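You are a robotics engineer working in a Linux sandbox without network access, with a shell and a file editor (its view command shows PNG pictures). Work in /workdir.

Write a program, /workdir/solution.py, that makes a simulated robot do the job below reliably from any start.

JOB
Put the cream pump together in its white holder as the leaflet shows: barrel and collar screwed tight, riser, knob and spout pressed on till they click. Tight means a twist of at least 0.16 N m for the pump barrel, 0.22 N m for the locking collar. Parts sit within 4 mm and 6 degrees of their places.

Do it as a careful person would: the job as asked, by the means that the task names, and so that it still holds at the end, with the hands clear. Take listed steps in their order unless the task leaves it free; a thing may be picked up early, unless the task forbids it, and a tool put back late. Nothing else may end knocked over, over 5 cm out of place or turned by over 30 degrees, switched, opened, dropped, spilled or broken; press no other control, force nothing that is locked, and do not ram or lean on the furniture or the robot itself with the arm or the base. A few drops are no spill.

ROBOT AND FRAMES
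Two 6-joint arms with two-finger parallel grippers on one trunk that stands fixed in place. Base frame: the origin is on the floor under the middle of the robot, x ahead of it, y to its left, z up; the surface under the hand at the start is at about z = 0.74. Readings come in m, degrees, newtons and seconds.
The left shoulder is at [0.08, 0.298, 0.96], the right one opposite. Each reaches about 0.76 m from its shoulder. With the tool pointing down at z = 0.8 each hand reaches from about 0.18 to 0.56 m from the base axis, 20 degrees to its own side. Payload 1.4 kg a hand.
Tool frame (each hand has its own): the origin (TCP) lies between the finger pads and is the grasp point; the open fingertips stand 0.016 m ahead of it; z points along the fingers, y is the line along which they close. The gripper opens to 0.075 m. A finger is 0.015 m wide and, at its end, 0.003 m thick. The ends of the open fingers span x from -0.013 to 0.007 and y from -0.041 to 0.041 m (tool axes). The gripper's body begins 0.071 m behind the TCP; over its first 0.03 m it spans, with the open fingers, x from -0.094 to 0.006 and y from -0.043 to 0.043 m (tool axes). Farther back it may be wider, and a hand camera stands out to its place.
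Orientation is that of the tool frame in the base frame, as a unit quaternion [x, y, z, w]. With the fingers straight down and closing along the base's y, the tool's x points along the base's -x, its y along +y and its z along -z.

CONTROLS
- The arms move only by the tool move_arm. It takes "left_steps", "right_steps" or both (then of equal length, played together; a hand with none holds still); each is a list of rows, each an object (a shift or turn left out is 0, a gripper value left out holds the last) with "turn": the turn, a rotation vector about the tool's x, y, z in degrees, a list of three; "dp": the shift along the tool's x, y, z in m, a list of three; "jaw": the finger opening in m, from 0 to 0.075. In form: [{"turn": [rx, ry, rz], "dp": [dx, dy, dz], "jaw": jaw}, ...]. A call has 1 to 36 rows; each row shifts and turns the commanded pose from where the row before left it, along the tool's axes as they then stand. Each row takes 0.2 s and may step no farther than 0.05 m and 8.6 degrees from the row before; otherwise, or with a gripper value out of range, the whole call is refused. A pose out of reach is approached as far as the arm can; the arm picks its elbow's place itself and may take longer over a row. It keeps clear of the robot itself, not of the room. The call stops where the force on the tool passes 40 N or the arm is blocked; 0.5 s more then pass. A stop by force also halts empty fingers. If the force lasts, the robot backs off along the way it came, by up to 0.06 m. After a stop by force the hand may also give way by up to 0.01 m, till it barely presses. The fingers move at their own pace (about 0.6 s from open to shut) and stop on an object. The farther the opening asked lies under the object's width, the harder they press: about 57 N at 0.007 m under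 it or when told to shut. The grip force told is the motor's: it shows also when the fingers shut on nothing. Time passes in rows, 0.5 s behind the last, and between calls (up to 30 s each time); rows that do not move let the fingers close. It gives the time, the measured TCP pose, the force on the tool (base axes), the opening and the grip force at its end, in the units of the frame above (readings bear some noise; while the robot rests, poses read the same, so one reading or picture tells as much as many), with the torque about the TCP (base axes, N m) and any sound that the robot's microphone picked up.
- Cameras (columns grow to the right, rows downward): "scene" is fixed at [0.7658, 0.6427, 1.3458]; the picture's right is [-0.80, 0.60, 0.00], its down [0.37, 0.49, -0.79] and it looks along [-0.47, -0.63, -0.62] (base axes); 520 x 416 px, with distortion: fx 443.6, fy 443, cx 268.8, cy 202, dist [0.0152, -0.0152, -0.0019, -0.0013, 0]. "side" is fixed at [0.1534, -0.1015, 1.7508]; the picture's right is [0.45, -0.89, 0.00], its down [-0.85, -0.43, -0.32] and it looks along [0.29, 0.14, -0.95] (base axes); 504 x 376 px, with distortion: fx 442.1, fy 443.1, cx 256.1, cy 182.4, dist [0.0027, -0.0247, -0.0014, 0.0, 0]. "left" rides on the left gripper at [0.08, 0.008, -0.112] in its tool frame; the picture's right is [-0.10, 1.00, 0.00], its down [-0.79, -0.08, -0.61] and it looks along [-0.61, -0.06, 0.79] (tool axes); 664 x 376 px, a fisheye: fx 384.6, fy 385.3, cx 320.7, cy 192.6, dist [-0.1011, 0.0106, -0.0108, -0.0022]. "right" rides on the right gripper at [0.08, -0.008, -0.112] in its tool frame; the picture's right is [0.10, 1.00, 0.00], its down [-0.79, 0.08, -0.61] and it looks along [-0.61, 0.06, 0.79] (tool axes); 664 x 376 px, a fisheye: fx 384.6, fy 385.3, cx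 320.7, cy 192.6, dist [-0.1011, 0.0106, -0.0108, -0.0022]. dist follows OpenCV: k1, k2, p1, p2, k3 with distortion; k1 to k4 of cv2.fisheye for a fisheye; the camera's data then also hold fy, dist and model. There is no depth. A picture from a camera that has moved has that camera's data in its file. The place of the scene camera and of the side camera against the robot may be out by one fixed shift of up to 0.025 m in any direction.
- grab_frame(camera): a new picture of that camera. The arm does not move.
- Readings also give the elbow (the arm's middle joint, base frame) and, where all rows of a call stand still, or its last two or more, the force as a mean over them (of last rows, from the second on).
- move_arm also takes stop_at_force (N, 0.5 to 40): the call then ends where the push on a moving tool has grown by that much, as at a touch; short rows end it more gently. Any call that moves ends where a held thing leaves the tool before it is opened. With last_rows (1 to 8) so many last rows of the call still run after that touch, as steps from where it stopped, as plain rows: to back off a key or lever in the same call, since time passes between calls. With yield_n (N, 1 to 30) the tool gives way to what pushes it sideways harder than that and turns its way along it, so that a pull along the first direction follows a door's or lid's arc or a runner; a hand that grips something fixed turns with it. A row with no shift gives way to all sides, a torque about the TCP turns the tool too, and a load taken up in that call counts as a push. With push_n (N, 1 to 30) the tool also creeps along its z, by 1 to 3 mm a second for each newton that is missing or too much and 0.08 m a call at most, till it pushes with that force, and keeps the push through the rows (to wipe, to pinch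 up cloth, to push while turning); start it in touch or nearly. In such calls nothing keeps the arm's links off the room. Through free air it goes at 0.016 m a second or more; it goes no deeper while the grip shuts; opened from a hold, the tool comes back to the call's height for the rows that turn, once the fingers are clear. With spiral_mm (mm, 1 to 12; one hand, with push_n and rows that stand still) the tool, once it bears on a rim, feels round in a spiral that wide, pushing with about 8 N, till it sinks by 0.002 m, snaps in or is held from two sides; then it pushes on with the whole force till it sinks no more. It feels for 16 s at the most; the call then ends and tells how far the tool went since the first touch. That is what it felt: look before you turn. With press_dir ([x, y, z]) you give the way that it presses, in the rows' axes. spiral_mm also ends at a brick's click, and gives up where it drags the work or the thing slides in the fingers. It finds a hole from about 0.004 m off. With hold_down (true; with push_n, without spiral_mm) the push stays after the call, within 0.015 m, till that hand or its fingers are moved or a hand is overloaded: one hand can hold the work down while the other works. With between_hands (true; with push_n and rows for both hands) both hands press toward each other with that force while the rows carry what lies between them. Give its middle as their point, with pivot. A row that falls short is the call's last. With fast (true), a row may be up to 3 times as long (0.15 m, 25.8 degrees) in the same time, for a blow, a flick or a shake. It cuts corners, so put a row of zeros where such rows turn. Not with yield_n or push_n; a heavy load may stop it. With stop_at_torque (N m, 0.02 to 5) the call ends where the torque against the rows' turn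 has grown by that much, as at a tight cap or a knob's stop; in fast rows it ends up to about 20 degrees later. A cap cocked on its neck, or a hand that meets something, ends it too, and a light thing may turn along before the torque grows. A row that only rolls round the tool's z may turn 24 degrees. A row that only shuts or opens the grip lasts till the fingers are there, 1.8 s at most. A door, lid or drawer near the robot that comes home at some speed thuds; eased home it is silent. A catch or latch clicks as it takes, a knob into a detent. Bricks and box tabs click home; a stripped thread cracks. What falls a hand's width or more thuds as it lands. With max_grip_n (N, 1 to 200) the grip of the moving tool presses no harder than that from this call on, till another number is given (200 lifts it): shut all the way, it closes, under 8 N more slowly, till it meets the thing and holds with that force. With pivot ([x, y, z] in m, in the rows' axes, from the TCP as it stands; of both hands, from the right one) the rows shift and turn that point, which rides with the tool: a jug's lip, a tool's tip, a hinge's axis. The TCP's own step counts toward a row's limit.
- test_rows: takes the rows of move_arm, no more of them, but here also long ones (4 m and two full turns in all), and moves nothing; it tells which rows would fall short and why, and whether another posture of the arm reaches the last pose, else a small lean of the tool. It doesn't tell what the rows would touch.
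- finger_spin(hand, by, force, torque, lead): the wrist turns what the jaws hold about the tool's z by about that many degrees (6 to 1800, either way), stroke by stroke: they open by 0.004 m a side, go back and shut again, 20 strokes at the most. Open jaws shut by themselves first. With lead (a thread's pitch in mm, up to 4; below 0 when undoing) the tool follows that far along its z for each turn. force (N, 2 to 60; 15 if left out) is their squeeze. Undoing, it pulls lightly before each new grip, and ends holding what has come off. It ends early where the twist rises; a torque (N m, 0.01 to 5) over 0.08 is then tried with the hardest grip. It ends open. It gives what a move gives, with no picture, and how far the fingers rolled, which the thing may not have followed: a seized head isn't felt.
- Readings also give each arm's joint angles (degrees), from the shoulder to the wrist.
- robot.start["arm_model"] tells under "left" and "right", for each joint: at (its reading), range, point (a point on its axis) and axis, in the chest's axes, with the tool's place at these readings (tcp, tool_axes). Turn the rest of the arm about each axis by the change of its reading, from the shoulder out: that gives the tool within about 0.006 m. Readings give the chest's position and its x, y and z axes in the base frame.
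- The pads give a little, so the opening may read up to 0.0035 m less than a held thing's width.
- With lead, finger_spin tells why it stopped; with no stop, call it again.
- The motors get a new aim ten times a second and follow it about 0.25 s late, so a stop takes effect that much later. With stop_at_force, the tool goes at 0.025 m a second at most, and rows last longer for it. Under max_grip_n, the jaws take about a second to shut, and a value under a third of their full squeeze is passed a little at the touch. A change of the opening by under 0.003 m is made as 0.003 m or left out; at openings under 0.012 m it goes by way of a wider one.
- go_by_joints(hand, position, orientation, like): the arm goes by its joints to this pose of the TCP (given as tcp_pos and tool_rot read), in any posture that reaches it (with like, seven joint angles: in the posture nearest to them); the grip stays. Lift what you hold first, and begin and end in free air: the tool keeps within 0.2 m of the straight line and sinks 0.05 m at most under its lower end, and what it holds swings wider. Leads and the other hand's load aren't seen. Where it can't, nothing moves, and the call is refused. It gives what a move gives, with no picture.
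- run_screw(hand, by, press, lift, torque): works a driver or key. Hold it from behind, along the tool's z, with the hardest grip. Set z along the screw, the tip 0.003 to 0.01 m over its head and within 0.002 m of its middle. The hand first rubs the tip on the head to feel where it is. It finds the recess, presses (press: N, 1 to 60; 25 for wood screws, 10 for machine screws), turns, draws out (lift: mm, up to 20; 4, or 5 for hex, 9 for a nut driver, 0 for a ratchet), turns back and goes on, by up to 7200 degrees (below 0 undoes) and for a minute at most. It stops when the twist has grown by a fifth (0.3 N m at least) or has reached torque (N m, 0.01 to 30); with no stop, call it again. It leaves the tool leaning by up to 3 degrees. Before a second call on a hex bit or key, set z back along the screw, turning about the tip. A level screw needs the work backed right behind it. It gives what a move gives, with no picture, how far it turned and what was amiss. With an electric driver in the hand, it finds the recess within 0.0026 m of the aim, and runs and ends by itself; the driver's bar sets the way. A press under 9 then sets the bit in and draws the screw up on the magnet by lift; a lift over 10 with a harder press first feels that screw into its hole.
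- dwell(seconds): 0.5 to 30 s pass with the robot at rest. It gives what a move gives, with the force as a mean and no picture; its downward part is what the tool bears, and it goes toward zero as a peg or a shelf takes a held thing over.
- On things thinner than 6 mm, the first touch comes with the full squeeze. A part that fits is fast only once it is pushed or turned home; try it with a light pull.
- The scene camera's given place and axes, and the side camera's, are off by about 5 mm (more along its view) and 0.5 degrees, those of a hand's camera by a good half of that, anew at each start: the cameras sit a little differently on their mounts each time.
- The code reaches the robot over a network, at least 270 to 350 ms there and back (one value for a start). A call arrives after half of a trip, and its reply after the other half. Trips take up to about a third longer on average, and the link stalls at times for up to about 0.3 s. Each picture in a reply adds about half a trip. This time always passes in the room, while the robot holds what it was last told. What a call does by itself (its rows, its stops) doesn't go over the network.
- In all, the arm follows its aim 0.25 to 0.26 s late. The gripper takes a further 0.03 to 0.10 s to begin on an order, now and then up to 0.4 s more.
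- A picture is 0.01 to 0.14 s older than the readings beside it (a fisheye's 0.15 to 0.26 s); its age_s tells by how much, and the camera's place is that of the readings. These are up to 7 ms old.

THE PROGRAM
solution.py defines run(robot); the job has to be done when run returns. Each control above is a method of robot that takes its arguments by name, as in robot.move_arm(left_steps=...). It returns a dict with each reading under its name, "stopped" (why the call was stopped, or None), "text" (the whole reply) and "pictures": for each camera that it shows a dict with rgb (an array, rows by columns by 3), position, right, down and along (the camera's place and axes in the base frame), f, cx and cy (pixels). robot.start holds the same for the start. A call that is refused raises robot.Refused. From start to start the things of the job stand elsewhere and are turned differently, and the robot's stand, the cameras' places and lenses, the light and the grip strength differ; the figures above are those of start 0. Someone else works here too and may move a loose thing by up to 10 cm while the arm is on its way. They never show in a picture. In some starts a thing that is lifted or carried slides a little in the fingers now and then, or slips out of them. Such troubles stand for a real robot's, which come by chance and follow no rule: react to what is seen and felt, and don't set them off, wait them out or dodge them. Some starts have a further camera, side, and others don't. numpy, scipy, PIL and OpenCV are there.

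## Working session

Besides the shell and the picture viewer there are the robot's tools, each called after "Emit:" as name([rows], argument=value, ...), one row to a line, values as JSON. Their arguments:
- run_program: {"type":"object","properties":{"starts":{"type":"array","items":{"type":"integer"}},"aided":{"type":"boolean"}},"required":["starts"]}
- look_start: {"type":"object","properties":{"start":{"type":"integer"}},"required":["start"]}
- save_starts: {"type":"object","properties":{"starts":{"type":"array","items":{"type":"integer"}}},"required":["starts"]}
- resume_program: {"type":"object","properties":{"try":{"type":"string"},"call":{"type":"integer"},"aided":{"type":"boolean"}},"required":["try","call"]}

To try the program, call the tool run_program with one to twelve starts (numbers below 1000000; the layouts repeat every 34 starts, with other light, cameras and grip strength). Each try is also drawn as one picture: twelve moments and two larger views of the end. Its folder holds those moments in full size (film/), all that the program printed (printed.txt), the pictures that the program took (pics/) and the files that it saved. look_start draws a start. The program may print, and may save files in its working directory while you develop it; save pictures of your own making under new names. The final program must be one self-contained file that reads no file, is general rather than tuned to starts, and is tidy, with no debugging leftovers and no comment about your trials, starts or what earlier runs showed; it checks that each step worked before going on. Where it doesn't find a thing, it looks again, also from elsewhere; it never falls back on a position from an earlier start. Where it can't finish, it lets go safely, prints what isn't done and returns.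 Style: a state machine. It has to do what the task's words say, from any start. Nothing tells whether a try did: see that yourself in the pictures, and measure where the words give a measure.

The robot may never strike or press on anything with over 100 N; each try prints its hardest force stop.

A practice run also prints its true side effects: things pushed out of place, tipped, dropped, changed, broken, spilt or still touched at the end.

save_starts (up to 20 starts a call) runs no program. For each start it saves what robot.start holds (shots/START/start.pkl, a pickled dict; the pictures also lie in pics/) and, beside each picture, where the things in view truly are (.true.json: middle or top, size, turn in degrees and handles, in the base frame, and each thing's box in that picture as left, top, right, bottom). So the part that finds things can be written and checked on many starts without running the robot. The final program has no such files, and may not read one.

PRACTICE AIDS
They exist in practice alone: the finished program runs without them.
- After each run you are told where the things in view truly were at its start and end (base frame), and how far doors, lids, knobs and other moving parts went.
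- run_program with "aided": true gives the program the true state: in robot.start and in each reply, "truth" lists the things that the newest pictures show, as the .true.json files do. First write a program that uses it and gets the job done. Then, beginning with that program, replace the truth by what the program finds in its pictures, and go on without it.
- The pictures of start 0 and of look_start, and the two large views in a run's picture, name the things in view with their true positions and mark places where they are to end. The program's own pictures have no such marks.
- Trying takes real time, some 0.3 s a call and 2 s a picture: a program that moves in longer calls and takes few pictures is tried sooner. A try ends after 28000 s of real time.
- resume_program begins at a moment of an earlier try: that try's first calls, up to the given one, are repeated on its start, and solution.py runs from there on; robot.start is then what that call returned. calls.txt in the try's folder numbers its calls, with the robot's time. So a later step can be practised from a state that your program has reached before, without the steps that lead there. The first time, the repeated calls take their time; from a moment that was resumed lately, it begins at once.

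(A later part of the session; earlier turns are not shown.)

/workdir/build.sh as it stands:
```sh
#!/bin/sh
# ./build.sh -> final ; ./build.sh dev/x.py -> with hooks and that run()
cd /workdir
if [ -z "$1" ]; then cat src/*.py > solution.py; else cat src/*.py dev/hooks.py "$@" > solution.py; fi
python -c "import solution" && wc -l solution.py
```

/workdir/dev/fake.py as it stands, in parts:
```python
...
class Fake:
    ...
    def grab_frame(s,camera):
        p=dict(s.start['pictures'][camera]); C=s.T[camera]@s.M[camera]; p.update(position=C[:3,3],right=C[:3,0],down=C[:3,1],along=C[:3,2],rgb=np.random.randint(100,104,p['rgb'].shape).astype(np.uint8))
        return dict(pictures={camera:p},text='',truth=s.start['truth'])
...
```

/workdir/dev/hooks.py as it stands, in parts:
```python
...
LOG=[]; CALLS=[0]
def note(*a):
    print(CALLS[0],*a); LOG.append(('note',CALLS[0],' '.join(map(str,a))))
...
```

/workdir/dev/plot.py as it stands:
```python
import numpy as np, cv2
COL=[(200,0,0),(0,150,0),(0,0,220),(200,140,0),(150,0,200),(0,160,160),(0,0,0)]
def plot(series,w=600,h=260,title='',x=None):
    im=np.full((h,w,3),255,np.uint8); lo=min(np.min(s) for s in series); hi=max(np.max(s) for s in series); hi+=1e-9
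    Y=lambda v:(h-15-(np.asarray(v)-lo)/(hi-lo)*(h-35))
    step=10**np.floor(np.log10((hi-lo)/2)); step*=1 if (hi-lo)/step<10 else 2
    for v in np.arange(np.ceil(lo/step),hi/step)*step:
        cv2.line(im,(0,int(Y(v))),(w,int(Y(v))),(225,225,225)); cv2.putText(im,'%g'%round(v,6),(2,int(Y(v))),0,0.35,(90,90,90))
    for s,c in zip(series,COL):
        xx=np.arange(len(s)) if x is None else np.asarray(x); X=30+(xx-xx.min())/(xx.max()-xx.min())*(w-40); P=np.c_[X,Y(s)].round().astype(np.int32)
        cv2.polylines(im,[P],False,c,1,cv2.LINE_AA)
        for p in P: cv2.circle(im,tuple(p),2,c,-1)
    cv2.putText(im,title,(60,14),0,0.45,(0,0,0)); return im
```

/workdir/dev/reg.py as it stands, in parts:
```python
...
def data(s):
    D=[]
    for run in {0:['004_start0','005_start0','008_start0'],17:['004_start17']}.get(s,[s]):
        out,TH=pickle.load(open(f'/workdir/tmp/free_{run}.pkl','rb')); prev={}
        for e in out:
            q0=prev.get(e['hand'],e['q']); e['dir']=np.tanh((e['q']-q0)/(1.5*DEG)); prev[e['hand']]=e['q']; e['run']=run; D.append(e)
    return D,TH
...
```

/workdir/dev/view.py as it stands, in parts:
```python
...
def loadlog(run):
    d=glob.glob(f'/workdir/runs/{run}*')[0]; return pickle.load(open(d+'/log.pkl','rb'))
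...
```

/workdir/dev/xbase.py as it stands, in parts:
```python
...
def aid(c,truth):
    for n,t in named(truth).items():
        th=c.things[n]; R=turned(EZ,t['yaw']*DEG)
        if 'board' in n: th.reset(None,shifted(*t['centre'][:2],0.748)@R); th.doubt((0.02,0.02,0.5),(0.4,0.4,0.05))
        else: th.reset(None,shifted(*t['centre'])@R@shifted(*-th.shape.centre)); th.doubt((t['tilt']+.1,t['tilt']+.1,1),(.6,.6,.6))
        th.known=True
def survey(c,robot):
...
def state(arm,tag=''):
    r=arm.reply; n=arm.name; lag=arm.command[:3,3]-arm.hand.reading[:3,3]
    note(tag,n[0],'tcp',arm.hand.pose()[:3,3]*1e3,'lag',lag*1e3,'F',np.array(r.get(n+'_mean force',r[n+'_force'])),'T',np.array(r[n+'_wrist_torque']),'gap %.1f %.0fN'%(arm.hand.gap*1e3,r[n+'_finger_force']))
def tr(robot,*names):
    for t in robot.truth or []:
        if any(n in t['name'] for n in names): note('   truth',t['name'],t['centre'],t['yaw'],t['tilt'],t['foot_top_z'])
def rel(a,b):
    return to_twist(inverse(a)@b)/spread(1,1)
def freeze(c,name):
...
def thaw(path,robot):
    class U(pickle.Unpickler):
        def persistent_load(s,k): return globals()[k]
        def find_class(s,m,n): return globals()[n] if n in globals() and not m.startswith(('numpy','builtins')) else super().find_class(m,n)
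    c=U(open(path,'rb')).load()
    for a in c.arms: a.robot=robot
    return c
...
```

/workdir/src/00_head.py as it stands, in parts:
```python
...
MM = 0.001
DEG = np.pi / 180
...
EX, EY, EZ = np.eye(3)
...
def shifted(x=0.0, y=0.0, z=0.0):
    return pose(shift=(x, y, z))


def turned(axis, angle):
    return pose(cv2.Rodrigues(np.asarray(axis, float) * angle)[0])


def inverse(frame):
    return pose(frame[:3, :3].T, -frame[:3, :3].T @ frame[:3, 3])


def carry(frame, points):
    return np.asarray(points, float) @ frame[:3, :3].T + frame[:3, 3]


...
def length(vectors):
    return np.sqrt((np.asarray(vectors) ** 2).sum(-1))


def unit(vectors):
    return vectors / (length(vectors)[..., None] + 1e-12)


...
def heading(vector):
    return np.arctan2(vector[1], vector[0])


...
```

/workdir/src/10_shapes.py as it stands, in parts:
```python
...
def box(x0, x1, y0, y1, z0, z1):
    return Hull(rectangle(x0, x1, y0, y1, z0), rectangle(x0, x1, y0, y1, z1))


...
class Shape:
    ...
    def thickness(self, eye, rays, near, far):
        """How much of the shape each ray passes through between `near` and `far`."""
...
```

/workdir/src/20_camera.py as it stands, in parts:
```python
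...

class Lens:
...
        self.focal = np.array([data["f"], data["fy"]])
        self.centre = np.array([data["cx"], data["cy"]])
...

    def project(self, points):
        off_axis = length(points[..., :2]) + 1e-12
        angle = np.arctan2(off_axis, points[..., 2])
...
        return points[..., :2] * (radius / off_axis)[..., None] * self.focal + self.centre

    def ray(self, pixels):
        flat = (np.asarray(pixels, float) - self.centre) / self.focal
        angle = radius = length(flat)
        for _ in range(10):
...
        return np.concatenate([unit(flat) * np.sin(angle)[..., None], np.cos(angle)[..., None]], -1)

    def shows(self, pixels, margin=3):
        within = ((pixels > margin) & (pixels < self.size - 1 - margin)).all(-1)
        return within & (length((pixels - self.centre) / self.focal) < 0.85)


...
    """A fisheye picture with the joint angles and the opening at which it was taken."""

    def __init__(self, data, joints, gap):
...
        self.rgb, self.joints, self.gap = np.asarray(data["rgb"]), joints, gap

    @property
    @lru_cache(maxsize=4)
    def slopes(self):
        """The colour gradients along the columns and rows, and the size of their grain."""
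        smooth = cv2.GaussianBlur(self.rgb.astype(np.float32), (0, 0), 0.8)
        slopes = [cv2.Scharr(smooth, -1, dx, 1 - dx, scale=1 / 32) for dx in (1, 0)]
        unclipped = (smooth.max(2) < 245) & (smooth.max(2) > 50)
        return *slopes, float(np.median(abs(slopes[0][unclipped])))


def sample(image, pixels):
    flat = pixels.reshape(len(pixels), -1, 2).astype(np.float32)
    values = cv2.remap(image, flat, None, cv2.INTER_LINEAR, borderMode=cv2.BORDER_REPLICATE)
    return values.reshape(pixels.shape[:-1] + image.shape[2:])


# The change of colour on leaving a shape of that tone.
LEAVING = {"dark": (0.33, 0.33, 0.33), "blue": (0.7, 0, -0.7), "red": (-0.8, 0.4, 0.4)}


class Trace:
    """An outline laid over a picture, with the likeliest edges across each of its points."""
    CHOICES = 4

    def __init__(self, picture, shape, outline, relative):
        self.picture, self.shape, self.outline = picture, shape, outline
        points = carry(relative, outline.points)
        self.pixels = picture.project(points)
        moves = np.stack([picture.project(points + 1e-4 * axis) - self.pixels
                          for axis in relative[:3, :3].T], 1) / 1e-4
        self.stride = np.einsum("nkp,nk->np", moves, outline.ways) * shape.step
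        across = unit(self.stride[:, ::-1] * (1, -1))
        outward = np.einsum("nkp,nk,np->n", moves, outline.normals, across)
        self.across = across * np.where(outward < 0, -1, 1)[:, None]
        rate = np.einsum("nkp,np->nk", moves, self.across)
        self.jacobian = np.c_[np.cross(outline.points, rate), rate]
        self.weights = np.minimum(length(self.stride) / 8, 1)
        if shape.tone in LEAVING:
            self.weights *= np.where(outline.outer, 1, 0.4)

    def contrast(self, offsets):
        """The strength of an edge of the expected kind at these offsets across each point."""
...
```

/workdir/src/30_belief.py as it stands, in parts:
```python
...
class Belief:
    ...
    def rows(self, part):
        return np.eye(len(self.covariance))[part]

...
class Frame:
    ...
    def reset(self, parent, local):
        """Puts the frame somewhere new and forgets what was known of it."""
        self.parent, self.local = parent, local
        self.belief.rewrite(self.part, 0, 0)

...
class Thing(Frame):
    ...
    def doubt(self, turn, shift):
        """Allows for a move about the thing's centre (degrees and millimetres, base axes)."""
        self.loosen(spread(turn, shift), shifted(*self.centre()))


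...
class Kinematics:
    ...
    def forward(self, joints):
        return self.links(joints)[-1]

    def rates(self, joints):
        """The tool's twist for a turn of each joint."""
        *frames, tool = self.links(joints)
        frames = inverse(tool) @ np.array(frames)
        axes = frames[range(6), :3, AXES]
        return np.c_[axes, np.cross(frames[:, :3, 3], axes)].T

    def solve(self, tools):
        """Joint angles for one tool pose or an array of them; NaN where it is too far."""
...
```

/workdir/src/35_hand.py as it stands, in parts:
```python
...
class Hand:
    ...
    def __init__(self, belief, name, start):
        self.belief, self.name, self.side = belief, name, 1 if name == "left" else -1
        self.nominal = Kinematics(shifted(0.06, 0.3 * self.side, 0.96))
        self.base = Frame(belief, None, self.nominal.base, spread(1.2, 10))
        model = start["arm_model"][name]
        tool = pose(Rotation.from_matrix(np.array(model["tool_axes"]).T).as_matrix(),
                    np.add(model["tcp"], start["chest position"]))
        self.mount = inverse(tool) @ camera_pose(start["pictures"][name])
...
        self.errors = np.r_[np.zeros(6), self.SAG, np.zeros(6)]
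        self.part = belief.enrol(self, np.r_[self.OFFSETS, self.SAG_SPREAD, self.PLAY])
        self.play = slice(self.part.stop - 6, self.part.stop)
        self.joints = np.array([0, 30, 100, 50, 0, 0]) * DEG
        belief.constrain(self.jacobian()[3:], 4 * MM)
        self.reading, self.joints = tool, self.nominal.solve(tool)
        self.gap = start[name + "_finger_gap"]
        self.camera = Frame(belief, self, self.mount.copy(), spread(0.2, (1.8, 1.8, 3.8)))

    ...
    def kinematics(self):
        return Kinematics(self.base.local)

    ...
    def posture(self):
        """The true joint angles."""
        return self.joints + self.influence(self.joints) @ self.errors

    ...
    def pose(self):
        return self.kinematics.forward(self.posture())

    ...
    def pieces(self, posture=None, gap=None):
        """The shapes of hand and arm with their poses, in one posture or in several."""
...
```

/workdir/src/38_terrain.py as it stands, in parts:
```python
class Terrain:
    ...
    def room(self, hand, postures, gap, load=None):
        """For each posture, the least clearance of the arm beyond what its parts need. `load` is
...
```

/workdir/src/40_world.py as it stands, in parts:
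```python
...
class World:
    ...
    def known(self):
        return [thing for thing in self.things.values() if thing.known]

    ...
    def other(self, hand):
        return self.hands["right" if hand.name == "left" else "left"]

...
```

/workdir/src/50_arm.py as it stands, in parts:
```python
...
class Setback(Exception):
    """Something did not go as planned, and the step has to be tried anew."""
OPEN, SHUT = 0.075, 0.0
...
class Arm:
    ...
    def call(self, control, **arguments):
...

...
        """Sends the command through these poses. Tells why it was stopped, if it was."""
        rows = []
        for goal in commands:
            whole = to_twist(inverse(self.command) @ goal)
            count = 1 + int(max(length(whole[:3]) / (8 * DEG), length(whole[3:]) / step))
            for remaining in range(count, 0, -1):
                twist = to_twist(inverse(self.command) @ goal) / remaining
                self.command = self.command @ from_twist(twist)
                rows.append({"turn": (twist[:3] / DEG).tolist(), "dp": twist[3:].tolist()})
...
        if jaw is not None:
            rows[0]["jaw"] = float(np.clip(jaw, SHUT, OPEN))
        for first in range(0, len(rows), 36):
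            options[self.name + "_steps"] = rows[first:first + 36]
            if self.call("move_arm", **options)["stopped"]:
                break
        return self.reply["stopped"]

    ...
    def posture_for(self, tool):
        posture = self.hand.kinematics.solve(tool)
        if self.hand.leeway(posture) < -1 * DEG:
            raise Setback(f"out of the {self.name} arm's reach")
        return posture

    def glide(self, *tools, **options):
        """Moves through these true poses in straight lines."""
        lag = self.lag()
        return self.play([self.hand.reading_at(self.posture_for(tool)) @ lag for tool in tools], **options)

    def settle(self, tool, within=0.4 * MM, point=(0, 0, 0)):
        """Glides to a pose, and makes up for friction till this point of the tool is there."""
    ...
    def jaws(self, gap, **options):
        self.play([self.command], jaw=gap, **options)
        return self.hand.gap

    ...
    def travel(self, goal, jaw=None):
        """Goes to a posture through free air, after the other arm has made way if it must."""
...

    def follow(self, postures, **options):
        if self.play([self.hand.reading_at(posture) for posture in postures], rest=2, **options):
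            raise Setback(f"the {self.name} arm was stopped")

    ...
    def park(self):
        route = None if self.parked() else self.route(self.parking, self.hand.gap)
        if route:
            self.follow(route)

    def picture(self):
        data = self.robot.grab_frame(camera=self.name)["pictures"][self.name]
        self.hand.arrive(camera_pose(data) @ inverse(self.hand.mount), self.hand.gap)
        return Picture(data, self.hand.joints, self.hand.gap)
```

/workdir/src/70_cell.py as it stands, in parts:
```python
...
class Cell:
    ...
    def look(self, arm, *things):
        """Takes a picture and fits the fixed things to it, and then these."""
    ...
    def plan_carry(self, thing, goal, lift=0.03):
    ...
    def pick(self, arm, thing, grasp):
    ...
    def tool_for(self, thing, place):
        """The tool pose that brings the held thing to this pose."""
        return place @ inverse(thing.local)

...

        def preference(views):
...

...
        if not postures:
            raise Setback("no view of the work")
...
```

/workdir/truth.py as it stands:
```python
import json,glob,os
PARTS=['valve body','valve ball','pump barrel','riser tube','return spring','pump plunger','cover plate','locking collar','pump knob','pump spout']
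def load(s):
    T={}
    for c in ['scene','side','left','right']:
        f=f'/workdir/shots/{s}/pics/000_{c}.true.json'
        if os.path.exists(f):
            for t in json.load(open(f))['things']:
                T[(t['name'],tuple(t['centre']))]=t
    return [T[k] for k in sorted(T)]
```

View /workdir/tmp/a.png

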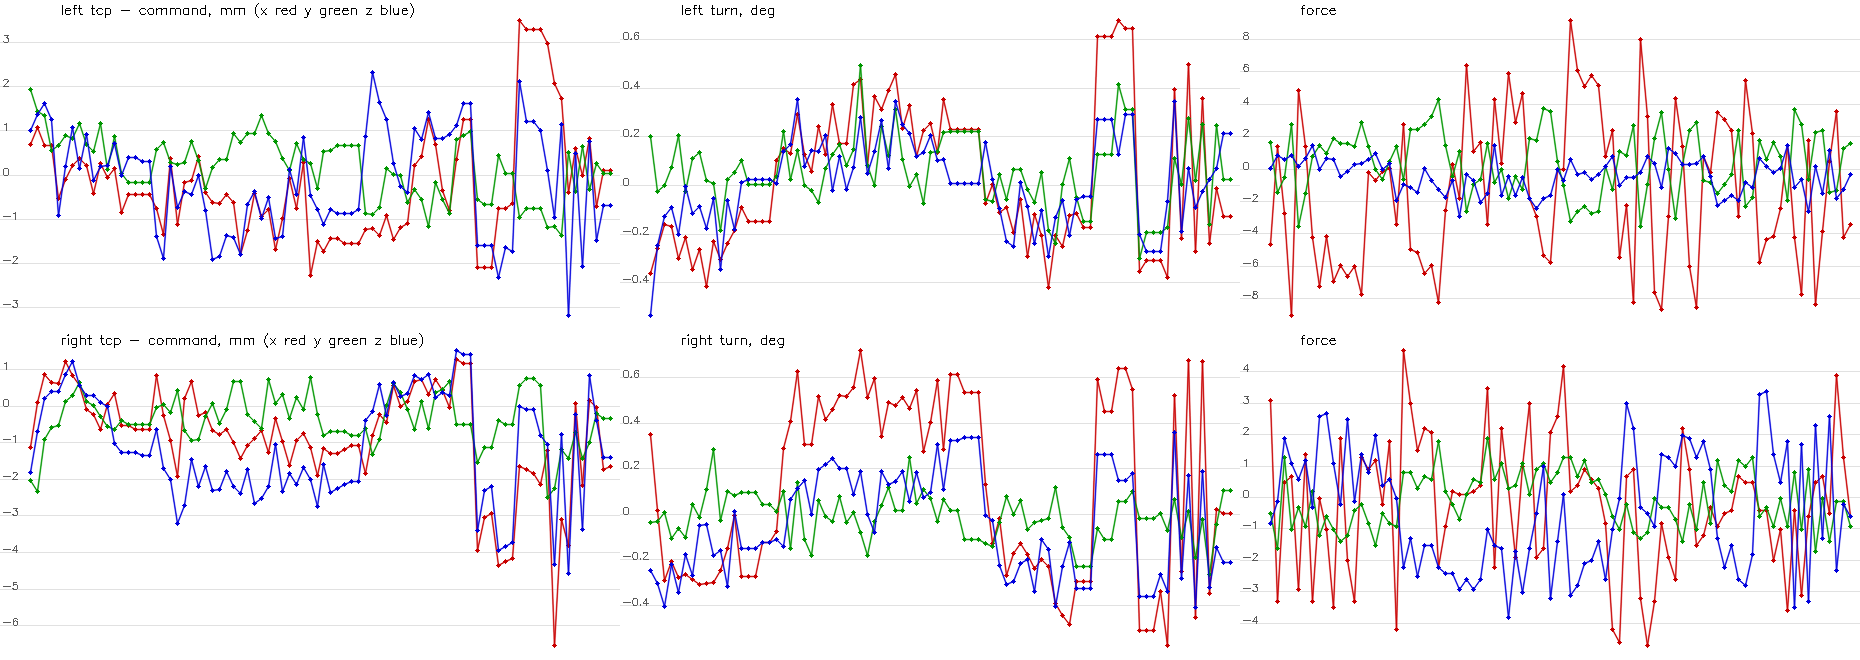

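```bash
cd /workdir
python - <<'E'
s=open('src/20_camera.py').read()
a=s.index('class Picture:'); b=s.index('def sample(')
s=s[:a]+'''class Lens:
    def __init__(self, data):
        self.focal = np.array([data["f"], data["fy"]])
        self.centre = np.array([data["cx"], data["cy"]])
        self.bend = np.r_[np.asarray(data["dist"])[::-1], 1]
        self.size = np.array(np.shape(data["rgb"])[1::-1])

    def project(self, points):
        off_axis = length(points[..., :2]) + 1e-12
        angle = np.arctan2(off_axis, points[..., 2])
        radius = angle * np.polyval(self.bend, np.minimum(angle, 1.1) ** 2)
        return points[..., :2] * (radius / off_axis)[..., None] * self.focal + self.centre

    def ray(self, pixels):
        flat = (np.asarray(pixels, float) - self.centre) / self.focal
        angle = radius = length(flat)
        for _ in range(10):
            angle = radius / np.polyval(self.bend, np.minimum(angle, 1.1) ** 2)
        return np.concatenate([unit(flat) * np.sin(angle)[..., None], np.cos(angle)[..., None]], -1)

    def shows(self, pixels, margin=3):
        within = ((pixels > margin) & (pixels < self.size - 1 - margin)).all(-1)
        return within & (length((pixels - self.centre) / self.focal) < 0.85)


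class Picture(Lens):
    """A fisheye picture with the joint angles and the opening at which it was taken."""

    def __init__(self, data, joints, gap):
        super().__init__(data)
        self.rgb, self.joints, self.gap = np.asarray(data["rgb"]), joints, gap

    @property
    @lru_cache(maxsize=4)
    def slopes(self):
        """The colour gradients along the columns and rows, and the size of their grain."""
        smooth = cv2.GaussianBlur(self.rgb.astype(np.float32), (0, 0), 0.8)
        slopes = [cv2.Scharr(smooth, -1, dx, 1 - dx, scale=1 / 32) for dx in (1, 0)]
        unclipped = (smooth.max(2) < 245) & (smooth.max(2) > 50)
        return *slopes, float(np.median(abs(slopes[0][unclipped])))


'''+s[b:]
open('src/20_camera.py','w').write(s)
s=open('src/35_hand.py').read()
s=s.replace('''        self.errors = np.r_[np.zeros(6), self.SAG''','''        self.lens = Lens(start["pictures"][name])
        self.errors = np.r_[np.zeros(6), self.SAG''')
open('src/35_hand.py','w').write(s)
s=open('src/55_grasp.py').read()
a=s.index('@lru_cache\ndef camera_rosette')
s=s[:a]+'''@lru_cache
def camera_rosette():
    """Directions to look along, each with the ways that the camera may be turned on it."""
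    sights = np.array([turned(EZ, azimuth * DEG) @ turned(EY, elevation * DEG) @ pose(np.c_[-EY, -EZ, EX])
                       for azimuth in range(0, 360, 15) for elevation in (12, 22, 35, 50, 65, 85)])
    turns = np.array([turned(EZ, spin * DEG) @ turned(EY, aside * DEG) @ turned(EX, -above * DEG)
                      for spin in range(-180, 180, 30) for aside, above in ((0, 3), (0, 14), (-25, 12), (25, 12))])
    return (sights[:, None] @ turns).reshape(-1, 4, 4), sights[:, :3, 2].repeat(len(turns), 0)


def hidden_by(pieces, eye, points):
    rays = points.reshape(-1, 3) - eye
    depths = [shape.thickness(carry(inverse(place), eye), rays @ place[:3, :3], 0, 1) for shape, place in pieces]
    return (sum(depths, np.zeros(len(rays))) > 0).reshape(points.shape[:-1])


def viewpoints(world, hand, points, preference, but=(), gap=OPEN):
    """Postures from which a hand's camera sees these points, the best first. `preference` gives
    the cost of looking along each of several directions."""
    centre, reaches = points.mean(0), (0.16, 0.19, 0.23, 0.3)
    cameras, views = (np.concatenate([array] * len(reaches)) for array in camera_rosette())
    distances = np.repeat(reaches, len(views) // len(reaches))
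    cameras[:, :3, 3] = centre - views * distances[:, None]
    postures = hand.kinematics.solve(cameras @ inverse(hand.camera.local))
    leeway = hand.leeway(postures)
    cameras, views, distances, postures, leeway = (array[leeway > 4 * DEG] for array in
                                                   (cameras, views, distances, postures, leeway))
    local = (points - cameras[:, None, :3, 3]) @ cameras[:, :3, :3]
    own = [(shape, inverse(hand.camera.pose()) @ place) for shape, place in hand.pieces(gap=gap)[1:4]]
    hidden = ~hand.lens.shows(hand.lens.project(local), 20) | hidden_by(own, np.zeros(3), local)
    cost = (preference(views) + distances / 0.1 + np.exp(-leeway / (8 * DEG))
            + 0.15 * abs(postures - hand.posture()).max(1))
    order = np.argsort(cost + 4 * hidden.mean(1))[:1200]
    terrain = world.terrain(arm=world.other(hand))
    screens, chosen = world.other(hand).pieces() + world.pieces(but), {}
    for index in order[terrain.room(hand, postures[order], gap) > 8 * MM]:
        eye = cameras[index, :3, 3]
        if tuple(eye) not in chosen and len(chosen) < 60:
            chosen[tuple(eye)] = cost[index] + 4 * (hidden[index] | hidden_by(screens, eye, points)).mean(), index
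    return [postures[index] for _, index in sorted(chosen.values())]


'''
open('src/55_grasp.py','w').write(s)
s=open('src/70_cell.py').read()
a=s.index('    def watch(')
s=s[:a]+'''    def watch(self, arm, points, but):
        """Brings an arm's camera to look at these points from across the other camera's view."""
        theirs = unit((points.mean(0) - arm.partner.hand.camera.pose()[:3, 3]) * (1, 1, 0))

        def preference(views):
            return 1.5 * (unit(views * (1, 1, 0)) @ theirs) ** 2 + 4 * (views[:, 2] + 0.45) ** 2

        postures = viewpoints(self.world, arm.hand, points, preference, but)
        if not postures:
            raise Setback("no view of the work")
        arm.travel(postures[0], OPEN)


'''
open('src/70_cell.py','w').write(s)
s=open('src/50_arm.py').read()
s=s.replace("def play(self, commands, step=0.04, jaw=None, **options):","def play(self, commands, step=0.04, jaw=None, rest=0, **options):")
s=s.replace('''        if jaw is not None:
            rows[0]''','''        rows += [{"dp": [0, 0, 0]} for _ in range(rest)]
        if jaw is not None:
            rows[0]''')
s=s.replace("for posture in postures], **options):","for posture in postures], rest=2, **options):")
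open('src/50_arm.py','w').write(s)
E
cat > dev/x1.py <<'E'
def both_look(c,*things):
    for a in c.arms:
        f=c.look(a,*things); note(a.name,[x and '%.2f/%.0f'%(x.share,x.expected) for x in f],rel(things[0].pose(),things[-1].pose()))
def experiment(robot):
    c=Cell(robot); aid(c,robot.truth); T=c.things
    T['holder'].reset(None,shifted(0.487,0.001,0.747)@turned(EZ,-90*DEG)); T['holder'].doubt((.02,.02,1),(1.5,1.5,.5)); T['holder'].known=True
    T['leaflet'].reset(None,shifted(0.77,0.115,0.74)@turned(EZ,-86*DEG)); T['leaflet'].known=True
    survey(c,robot); freeze(c,'survey')
    body=T['body']; goal=T['holder'].pose()
    plan=c.plan_carry(body,goal); arm=plan.arm; note(plan.cost,arm.name,plan.grasp.width)
    c.pick(arm,body,plan.grasp); state(arm,'picked'); b=body.local.copy()
    c.look(arm,body); note('in hand',rel(b,body.local))
    arm.travel(arm.posture_for(c.tool_for(body,shifted(z=0.03)@goal)))
    c.watch(arm.partner,carry(goal,box(-55,55,-26,26,10,30).corners/1),[body,T['holder']])
    note('blind',rel(T['holder'].pose(),body.pose()))
    for z in (0.014,0.014):
        both_look(c,T['holder'],body)
        arm.settle(c.tool_for(body,T['holder'].pose()@shifted(z=z))); state(arm,'hover')
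    tr(robot,'body'); freeze(c,'hover')
    for k in range(7):
        arm.glide(shifted(z=-0.003)@arm.hand.pose()); state(arm,rel(T['holder'].pose(),body.pose()))
    both_look(c,T['holder'],body)
    tr(robot,'body')
E
./build.sh dev/xbase.py dev/x1.py && python dev/fake.py 0 2>&1 | tail -5 | cut -c1-200
```

```text
1400 solution.py
  File "/workdir/dev/fake.py", line 18, in move_arm
    assert np.linalg.norm(row['dp'])<=0.05 and np.linalg.norm(row['turn'])<=8.6
                                                              ~~~^^^^^^^^
KeyError: 'turn'
```

```bash
cd /workdir && cat dev/fake.py && sed -i 's/rows += \[{"dp": \[0, 0, 0\]} for _ in range(rest)\]/rows += [{"turn": [0, 0, 0], "dp": [0, 0, 0]} for _ in range(rest)]/' src/50_arm.py && ./build.sh dev/xbase.py dev/x1.py && time python dev/fake.py 0 2>&1 | tail -3 | cut -c1-200
```

```text
"kinematic stand-in for the robot (blank pictures) to catch code errors"
import sys,pickle,numpy as np; sys.path.insert(0,'/workdir'); sys.path.insert(0,'/workdir/dev')
import solution as S
from truth import load
from scipy.spatial.transform import Rotation as R
class Fake:
    class Refused(Exception): pass
    def __init__(s,n):
        s.start=pickle.load(open(f'/workdir/shots/{n}/start.pkl','rb')); s.start['truth']=load(n); W=S.World(s.start)
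        s.T={k:h.reading for k,h in W.hands.items()}; s.M={k:h.mount for k,h in W.hands.items()}; s.gap={k:.075 for k in s.T}; s.shut=0.0318
    def r(s):
        o=dict(stopped=None,text='')
        for k,T in s.T.items(): o.update({k+'_tcp_pos':T[:3,3],k+'_tool_rot':R.from_matrix(T[:3,:3]).as_quat(),k+'_finger_gap':s.gap[k],k+'_force':[0,0,0],k+'_wrist_torque':[0,0,0],k+'_finger_force':0})
        return o
    def move_arm(s,**k):
        for h in s.T:
            for row in k.get(h+'_steps',[]):
                assert np.linalg.norm(row['dp'])<=0.05 and np.linalg.norm(row['turn'])<=8.6
                s.T[h]=s.T[h]@S.from_twist(np.r_[np.radians(row['turn']),row['dp']])
                if 'jaw' in row: s.gap[h]=row['jaw'] or s.gap[h]-0.013
        return s.r()
    def dwell(s,**k): return s.r()
    def grab_frame(s,camera):
        p=dict(s.start['pictures'][camera]); C=s.T[camera]@s.M[camera]; p.update(position=C[:3,3],right=C[:3,0],down=C[:3,1],along=C[:3,2],rgb=np.random.randint(100,104,p['rgb'].shape).astype(np.uint8))
        return dict(pictures={camera:p},text='',truth=s.start['truth'])
if __name__=='__main__':
    import os; os.chdir('/workdir/tmp'); S.run(Fake(int(sys.argv[1])))
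1400 solution.py
64 left ['0.01/203', '0.00/93'] [-0.    0.    0.   -0.01 -0.01 -7.01]
65 right ['0.01/92', '0.01/18'] [-0.    0.    0.   -0.01 -0.01 -7.01]
65    truth valve body [0.329, 0.316, 0.767] -8.0 6 [0.74, 0.793]
real	0m8.435s
user	0m12.835s
sys	0m0.309s
```

Emit:
run_program(starts=[0], aided=true)

```text
start 0: the program ran to its end; ended at 135 s after 76 calls; force stops 0; side effects: pump valve is still touched; picture: runs/010_start0/film.png
truly, at the start (base frame, m): valve body middle [0.329, 0.316, 0.767], turned -8.0 degrees; valve ball middle [0.53, 0.302, 0.755], turned 159.0 degrees; valve ball middle [0.406, 0.387, 0.747], turned 130.0 degrees; return spring middle [0.296, 0.065, 0.767], turned -22.0 degrees; pump plunger middle [0.62, 0.127, 0.777], turned 12.0 degrees; cover plate middle [0.347, -0.291, 0.754], turned 133.0 degrees; pump barrel middle [0.465, 0.327, 0.798], turned -75.0 degrees; riser tube middle [0.452, -0.24, 0.808], turned -81.0 degrees; locking collar middle [0.6, 0.008, 0.75], turned -3.0 degrees; pump knob middle [0.596, -0.149, 0.752], turned 122.0 degrees; pump spout middle [0.465, -0.313, 0.779], turned -81.0 degrees; drying board middle [0.448, 0.245, 0.752], turned -90.0 degrees; drying board middle [0.403, -0.248, 0.76], turned -81.0 degrees; red plug middle [0.384, 0.558, 0.747], turned -90.0 degrees; green plug middle [0.3, 0.558, 0.747], turned -90.0 degrees; yellow price ticket middle [0.45, -0.729, 0.77], turned -90.0 degrees
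truly, at the end (base frame, m): valve body middle [0.488, 0.001, 0.769], turned -90.0 degrees; valve ball middle [0.53, 0.302, 0.755], turned 159.0 degrees; valve ball middle [0.406, 0.387, 0.747], turned 130.0 degrees; return spring middle [0.296, 0.065, 0.767], turned -22.0 degrees; pump plunger middle [0.62, 0.127, 0.777], turned 12.0 degrees; cover plate middle [0.347, -0.291, 0.754], turned 133.0 degrees; pump barrel middle [0.465, 0.327, 0.798], turned -75.0 degrees; riser tube middle [0.452, -0.24, 0.808], turned -81.0 degrees; locking collar middle [0.6, 0.008, 0.75], turned -3.0 degrees; pump knob middle [0.596, -0.149, 0.752], turned 122.0 degrees; pump spout middle [0.465, -0.313, 0.779], turned -81.0 degrees; drying board middle [0.403, -0.248, 0.76], turned -81.0 degrees; drying board middle [0.448, 0.245, 0.752], turned -90.0 degrees; leaflet middle [0.77, 0.115, 0.873], turned -86.0 degrees
40 SNAP survey
40 1.8980383525766131 left 0.0318
52 picked l tcp [355.64 311.94 817.03] lag [0.88 0.28 2.46] F [ 0.4 -1.2 -5.5] T [ 0.02 -0.1  -0.01] gap 31.5 57N
53 in hand [ 0.49  0.05 -0.32 -0.72  0.45  0.4 ]
55 blind [ 0.18 -0.06  0.22  0.9   0.56 30.34]
56 left ['0.36/44', '0.64/93'] [ 0.09 -0.16  0.29  1.    0.11 30.61]
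57 right ['0.56/115', '0.45/70'] [-0.19  0.13  0.3  -0.84  0.24 28.04]
61 hover l tcp [488.51 -30.99 800.81] lag [ 1.99 -1.86  3.15] F [ 5.3 -3.5 -2.9] T [-0.04  0.01  0.01] gap 31.5 57N
62 left ['0.34/81', '0.61/93'] [-0.04  0.06 -0.05 -0.5  -0.18 13.98]
63 right ['0.52/112', '0.45/69'] [-0.4   0.22  0.04 -0.69 -2.27 12.35]
67 hover l tcp [486.43 -30.5  798.62] lag [ 2.47 -1.62  4.01] F [ 9.2 -6.8 -2. ] T [-0.04  0.01  0.  ] gap 31.5 57N
67    truth valve body [0.484, 0.001, 0.783] -91.0 1 [0.761, 0.805]
67 SNAP hover
68 [-0.3  -0.18 -0.13 -0.7  -1.77  9.79] l tcp [486.43 -30.72 796.99] lag [ 2.47 -1.45  2.6 ] F [10.3 -7.2 -1.9] T [-0.03  0.   -0.02] gap 31.5 56N
69 [-0.13 -0.31 -0.19  0.18 -0.81  9.22] l tcp [487.24 -31.5  796.5 ] lag [ 1.67 -0.77 -0.  ] F [-4.3  4.  -1.6] T [-0.06  0.    0.02] gap 31.5 57N
70 [ 0.01 -0.31 -0.01 -0.11 -0.43  7.21] l tcp [487.62 -31.21 794.49] lag [ 1.27 -1.1  -1.01] F [ 1.3 -1.3  1.2] T [-0.03  0.04 -0.02] gap 31.5 57N
71 [-0.05 -0.4  -0.1   0.54 -1.21  5.04] l tcp [486.84 -31.8  792.37] lag [ 2.07 -0.53 -1.91] F [ 1.1 -0.4  1.3] T [-0.04  0.02 -0.02] gap 31.5 57N
72 [ 0.03  0.19 -0.1  -0.93 -0.53  1.6 ] l tcp [487.46 -30.75 788.6 ] lag [ 1.48 -1.56 -1.02] F [-9.1  7.7  0.3] T [-0.06 -0.03 -0.07] gap 31.5 58N
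73 [ 0.01  0.17 -0.02 -1.3  -0.1  -0.89] l tcp [487.94 -30.37 786.12] lag [ 0.98 -1.99 -1.52] F [-0.1  0.7  0.6] T [0.01 0.   0.02] gap 31.5 57N
74 [-0.05  0.42 -0.12 -1.4   0.44 -4.17] l tcp [488.48 -30.44 782.69] lag [ 0.48 -1.91 -1.03] F [-7.9  4.5  1.6] T [ 0.06 -0.08  0.01] gap 31.5 57N
75 left ['0.31/95', '0.61/93'] [-0.06  0.25 -0.02 -1.13 -0.08 -4.16]
76 right ['0.53/126', '0.29/39'] [-0.06  0.26  0.   -1.21 -0.01 -4.22]
76    truth valve body [0.488, 0.001, 0.769] -90.0 1 [0.748, 0.79]
```

```bash
cd /workdir/dev && python view.py 010 56,57,62,63 -
```

```text
(no output)
```

View /workdir/tmp/a.png

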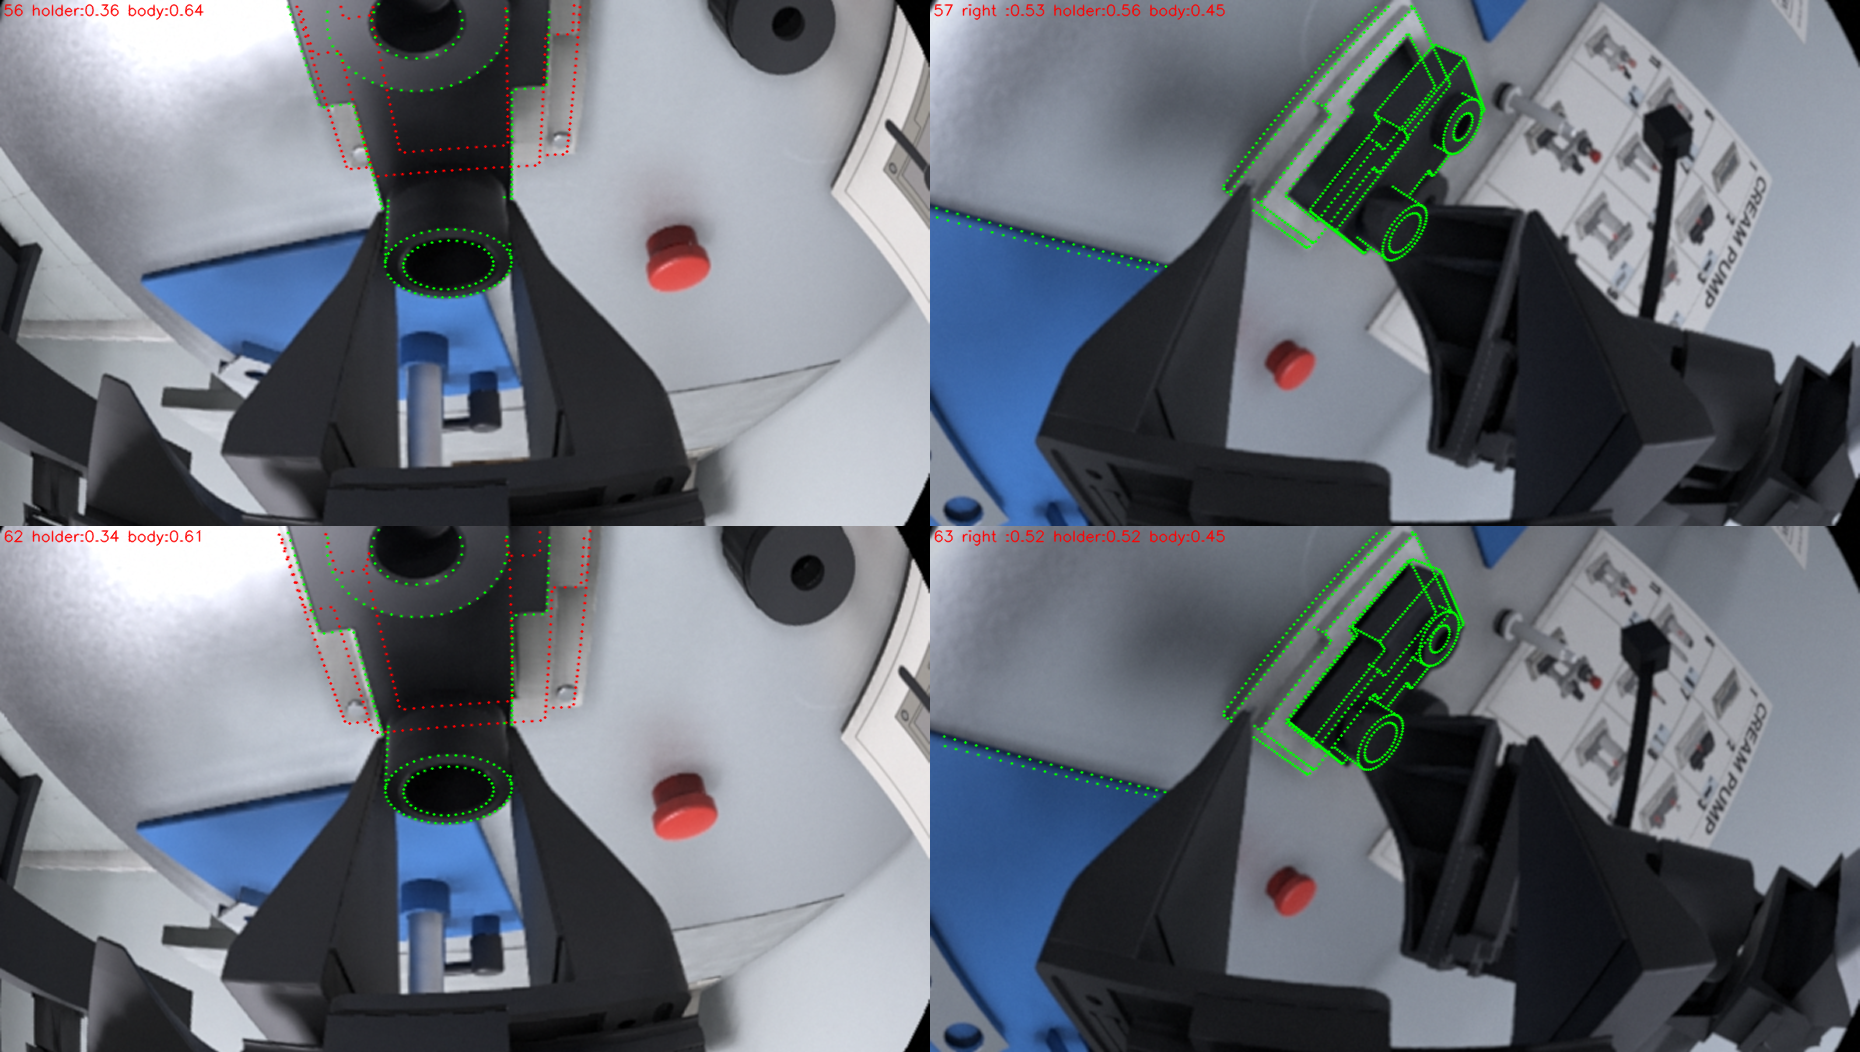

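```bash
cd /workdir && cat >> dev/xbase.py <<'E'
def resume(robot,path):
    c=thaw('/workdir/runs/'+path,robot); return c
def down(arm): return (-arm.hand.pose()[2,:3]).tolist()
def still(arm,n=1,**k):
    r=arm.play([arm.command],rest=n-1,**k); return r
def truth_of(c,robot,*names):
    c.arms[0].robot.grab_frame(camera='scene'); tr(robot,*names)
E
cat > dev/x2.py <<'E'
def experiment(robot):
    c=resume(robot,'010_start0/snap_hover.pkl'); T=c.things; arm=c.arms[0]; body=T['body']; H=T['holder']
    for off in ((0,0,0),(3,0,0),(0,3,0),(-2.5,-2.5,0),(0,0,3)):
        arm.settle(c.tool_for(body,H.pose()@shifted(off[0]*MM,off[1]*MM,0.013)@turned(EZ,off[2]*DEG)),0.8*MM); state(arm,f'{off} {rel(H.pose(),body.pose())}')
        t=arm.reply['time_s']
        still(arm,2,push_n=10,spiral_mm=5,press_dir=down(arm)); state(arm,f'  {arm.reply["time_s"]-t:.1f}s {rel(H.pose(),body.pose())}'); truth_of(c,robot,'body')
        arm.command=arm.hand.reading
        arm.glide(shifted(z=0.018)@arm.hand.pose(),step=0.005)
E
./build.sh dev/xbase.py dev/x2.py
```

```text
1392 solution.py
```

Emit:
resume_program(try="010_start0", call=67, aided=true)

```text
start 0: the program ran to its end; ended at 249 s after 34 calls; force stops 0; side effects: pump valve is still touched; picture: runs/011_start0/film.png
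truly, at the start (base frame, m): valve body middle [0.329, 0.316, 0.767], turned -8.0 degrees; valve ball middle [0.53, 0.302, 0.755], turned 159.0 degrees; valve ball middle [0.406, 0.387, 0.747], turned 130.0 degrees; return spring middle [0.296, 0.065, 0.767], turned -22.0 degrees; pump plunger middle [0.62, 0.127, 0.777], turned 12.0 degrees; cover plate middle [0.347, -0.291, 0.754], turned 133.0 degrees; pump barrel middle [0.465, 0.327, 0.798], turned -75.0 degrees; riser tube middle [0.452, -0.24, 0.808], turned -81.0 degrees; locking collar middle [0.6, 0.008, 0.75], turned -3.0 degrees; pump knob middle [0.596, -0.149, 0.752], turned 122.0 degrees; pump spout middle [0.465, -0.313, 0.779], turned -81.0 degrees; drying board middle [0.448, 0.245, 0.752], turned -90.0 degrees; drying board middle [0.403, -0.248, 0.76], turned -81.0 degrees; red plug middle [0.384, 0.558, 0.747], turned -90.0 degrees; green plug middle [0.3, 0.558, 0.747], turned -90.0 degrees; yellow price ticket middle [0.45, -0.729, 0.77], turned -90.0 degrees
truly, at the end (base frame, m): valve body middle [0.487, 0.007, 0.781], turned -89.0 degrees; valve ball middle [0.53, 0.302, 0.755], turned 159.0 degrees; valve ball middle [0.406, 0.387, 0.747], turned 130.0 degrees; return spring middle [0.296, 0.065, 0.767], turned -22.0 degrees; pump plunger middle [0.62, 0.127, 0.777], turned 12.0 degrees; cover plate middle [0.347, -0.291, 0.754], turned 133.0 degrees; pump barrel middle [0.465, 0.327, 0.798], turned -75.0 degrees; riser tube middle [0.452, -0.24, 0.808], turned -81.0 degrees; locking collar middle [0.6, 0.008, 0.75], turned -3.0 degrees; pump knob middle [0.596, -0.149, 0.752], turned 122.0 degrees; pump spout middle [0.465, -0.313, 0.779], turned -81.0 degrees; drying board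 middle [0.403, -0.248, 0.76], turned -81.0 degrees; drying board middle [0.448, 0.245, 0.752], turned -90.0 degrees; leaflet middle [0.77, 0.115, 0.873], turned -86.0 degrees
4 (0, 0, 0) [ 0.34 -0.34  0.12  0.54  1.17 15.28] l tcp [489.06 -31.85 802.57] lag [ 1.23 -0.76 -1.37] F [-4.   1.7 -0.9] T [-0.1   0.01  0.01] gap 31.5 57N
5   > move_arm None the left tool went since the first touch: [0.0005, -0.0016, 0.0011]
5   18.8s [ 0.21  0.87  0.22  2.74  0.78 -4.97] l tcp [488.83 -34.89 781.62] lag [ 1.73  3.24 19.83] F [-1.31  1.67  8.58] T [-0.1   0.03 -0.09] gap 31.5 57N
6    truth valve body [0.489, 0.0, 0.772] -90.0 4 [0.748, 0.796]
10 (3, 0, 0) [-0.16 -0.1  -0.05  2.42 -0.48 12.86] l tcp [487.67 -33.89 800.02] lag [ 0.41  4.34 10.63] F [ 5.8 -4.1 -1.4] T [-0.08 -0.03  0.03] gap 31.5 57N
11   > move_arm None the left tool went since the first touch: [0.0004, 0.0014, -0.0011]
11   18.0s [ 0.09 -1.84 -0.23  2.09 -2.08  0.38] l tcp [485.8  -32.31 788.51] lag [ 2.31  3.04 22.33] F [0.12 0.16 8.61] T [-0.01 -0.03  0.08] gap 31.5 57N
12    truth valve body [0.487, -0.003, 0.778] -91.0 0 [0.757, 0.798]
17 (0, 3, 0) [ 0.12  0.05  0.21 -0.84  3.79 13.05] l tcp [491.88 -30.74 800.13] lag [  8.43 -11.17  15.6 ] F [-0.5 -0.2 -2.1] T [-0.04 -0.06 -0.01] gap 31.5 56N
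18   > move_arm None the left tool went since the first touch: [0.0006, -0.0014, 0.0011]
18   18.6s [-0.8   2.29  0.41  1.92 11.24  0.58] l tcp [500.1  -35.04 786.33] lag [ 1.03 -6.77 30.5 ] F [-2.51  3.16  8.72] T [-0.08 -0.05 -0.14] gap 31.5 57N
19    truth valve body [0.489, -0.001, 0.773] -90.0 5 [0.748, 0.799]
24 (-2.5, -2.5, 0) [ 0.08  0.02 -0.02 -3.09 -2.84 14.02] l tcp [485.16 -28.47 801.11] lag [-3.18 12.21  5.16] F [-0.5  0.1  1.1] T [-0.08  0.06  0.05] gap 31.5 57N
25   > move_arm None the left tool went since the first touch: [0.0002, -0.0042, 0.0006]
25   18.0s [ 0.47  0.09 -0.14  3.73 -5.08  4.68] l tcp [482.59 -35.35 791.73] lag [-0.38 19.71 14.16] F [-0.99  1.64  8.83] T [-0.08  0.35 -0.07] gap 31.5 57N
26    truth valve body [0.484, 0.0, 0.781] -90.0 4 [0.757, 0.805]
31 (0, 0, 3) [ 0.09 -0.09  3.26 -0.13  0.13 12.03] l tcp [490.   -31.3  799.18] lag [ 4.6  -0.78 10.73] F [-4.   3.2 -3.4] T [-0.1  -0.06 -0.01] gap 31.5 57N
32   > move_arm None the left tool went since the first touch: [0.0002, 0.0002, -0.0049]
32   18.5s [ 0.31 -1.54  1.27  1.4  -0.58 -6.13] l tcp [487.98 -31.84 781.84] lag [ 6.6   0.42 27.93] F [-1.13  0.6   8.47] T [-0.18 -0.01 -0.04] gap 31.5 56N
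33    truth valve body [0.488, 0.0, 0.772] -90.0 3 [0.748, 0.795]
```

```bash
cd /workdir/dev && cat > t19.py <<'E'
from view import *
from plot import plot
L=loadlog('009'); J=[e for e in L if e[0]=='j']; ims=[]
Q={'left':np.array([-25,40,75,55,12,35])*DEG,'right':np.array([5,5,135,0,-10,60])*DEG}; K=Kinematics(np.eye(4))
C=[e for e in L if e[0]=='call' and e[2]=='move_arm'][2:]
for h in Q:
    T=[];E=[]
    for j,c in zip(J,C):
        q=Q[h]+j[3][h]; R=K.forward(q)[:3,:3]; w=np.r_[np.array(c[4][h+'_wrist_torque'])@R,np.array(c[4][h+'_force'])@R]
        T.append(-K.rates(q).T@w); E.append(j[1]-j[3][h])
    T=np.array(T);E=np.array(E)
    for j in range(6): print(h,j+1,'tau sd %.2f range %.2f %.2f'%(T[:,j].std(),T[:,j].min(),T[:,j].max()),'lag mean %.2f sd %.2f'%(E[:,j].mean()/DEG,E[:,j].std()/DEG),'corr %.2f'%np.corrcoef(T[:,j],E[:,j])[0,1],'kp %.0f'%np.polyfit(E[:,j],T[:,j],1)[0])
E
python t19.py
```

```text
left 1 tau sd 0.34 range -0.61 0.76 lag mean -0.01 sd 0.10 corr 0.07 kp 14
left 2 tau sd 0.61 range -1.41 1.02 lag mean -0.01 sd 0.25 corr 0.24 kp 33
left 3 tau sd 1.44 range -3.04 2.78 lag mean -0.00 sd 0.40 corr -0.21 kp -43
left 4 tau sd 1.17 range -2.26 2.31 lag mean -0.06 sd 0.25 corr -0.01 kp -3
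left 5 tau sd 0.12 range -0.27 0.29 lag mean 0.00 sd 0.21 corr -0.57 kp -19
left 6 tau sd 0.16 range -0.35 0.31 lag mean -0.04 sd 0.25 corr 0.50 kp 18
right 1 tau sd 0.30 range -0.81 0.73 lag mean 0.02 sd 0.15 corr 0.21 kp 24
right 2 tau sd 0.66 range -1.37 1.17 lag mean 0.00 sd 0.22 corr 0.27 kp 46
right 3 tau sd 0.83 range -1.67 1.35 lag mean -0.23 sd 0.35 corr -0.01 kp -1
right 4 tau sd 0.41 range -0.89 0.68 lag mean 0.14 sd 0.34 corr 0.29 kp 20
right 5 tau sd 0.14 range -0.34 0.30 lag mean -0.05 sd 0.27 corr 0.31 kp 10
right 6 tau sd 0.07 range -0.19 0.23 lag mean 0.08 sd 0.25 corr 0.16 kp 3
```

```bash
cd /workdir && python - <<'E'
s=open('src/50_arm.py').read()
s=s.replace('''    def follow(self, postures, **options):
''','''    def follow(self, postures, **options):
        self.command = self.hand.reading
''')
open('src/50_arm.py','w').write(s)
E
cat > dev/x2.py <<'E'
def experiment(robot):
    c=resume(robot,'010_start0/snap_hover.pkl'); T=c.things; arm=c.arms[0]; body=T['body']; H=T['holder']
    arm.call('dwell',seconds=0.5); arm.command=arm.hand.reading
    arm.jaws(0.045); arm.load=None; body.reset(H,np.eye(4)); body.doubt(0.3,0.4); arm.glide(shifted(z=0.05)@arm.hand.pose()); arm.partner.park()
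    for arm,roll in ((c.arms[0],-60),(c.arms[1],0)):
        hand=arm.hand; p=carry(H.pose(),(0.003,0,0.0202)); az=heading(p-hand.base.local[:3,3])
        tool=shifted(*p)@turned(EZ,az)@turned(EY,np.pi-20*DEG)@turned(EZ,roll*DEG)@shifted(z=-0.016)
        arm.jaws(0.004); arm.travel(arm.posture_for(shifted(z=0.03)@tool)); c.look(arm,H,body); arm.settle(shifted(z=0.005)@tool); c.look(arm,H,body)
        arm.command=arm.hand.reading
        for k,dz in enumerate([-3]*14+[6]*7):
            if dz<0 and arm.reply[arm.name+'_force'][2]>28: continue
            arm.play([shifted(z=dz*MM)@arm.command],rest=2); r=arm.reply
            lag=(hand.nominal.solve(arm.command)-hand.joints)/DEG; F=np.array(r[arm.name+'_force'])
            pic=arm.picture() if k%2==0 else None
            LOG.append(('p',arm.name,CALLS[0],lag,F,np.array(r[arm.name+'_wrist_torque']),hand.joints.copy(),hand.camera.pose(),hand.pose(),pic is not None))
            note(arm.name[0],'lagq',lag.round(1),'F',F.round(1),'z',(hand.pose()[:3,3]-tool[:3,3]).round(4)*1e3)
        arm.glide(shifted(z=0.03)@hand.pose()); arm.park()
    LOG.append(('things',[(t.name,t.pose()) for t in c.world.known()]))
E
./build.sh dev/xbase.py dev/x2.py
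```

```text
1403 solution.py
```

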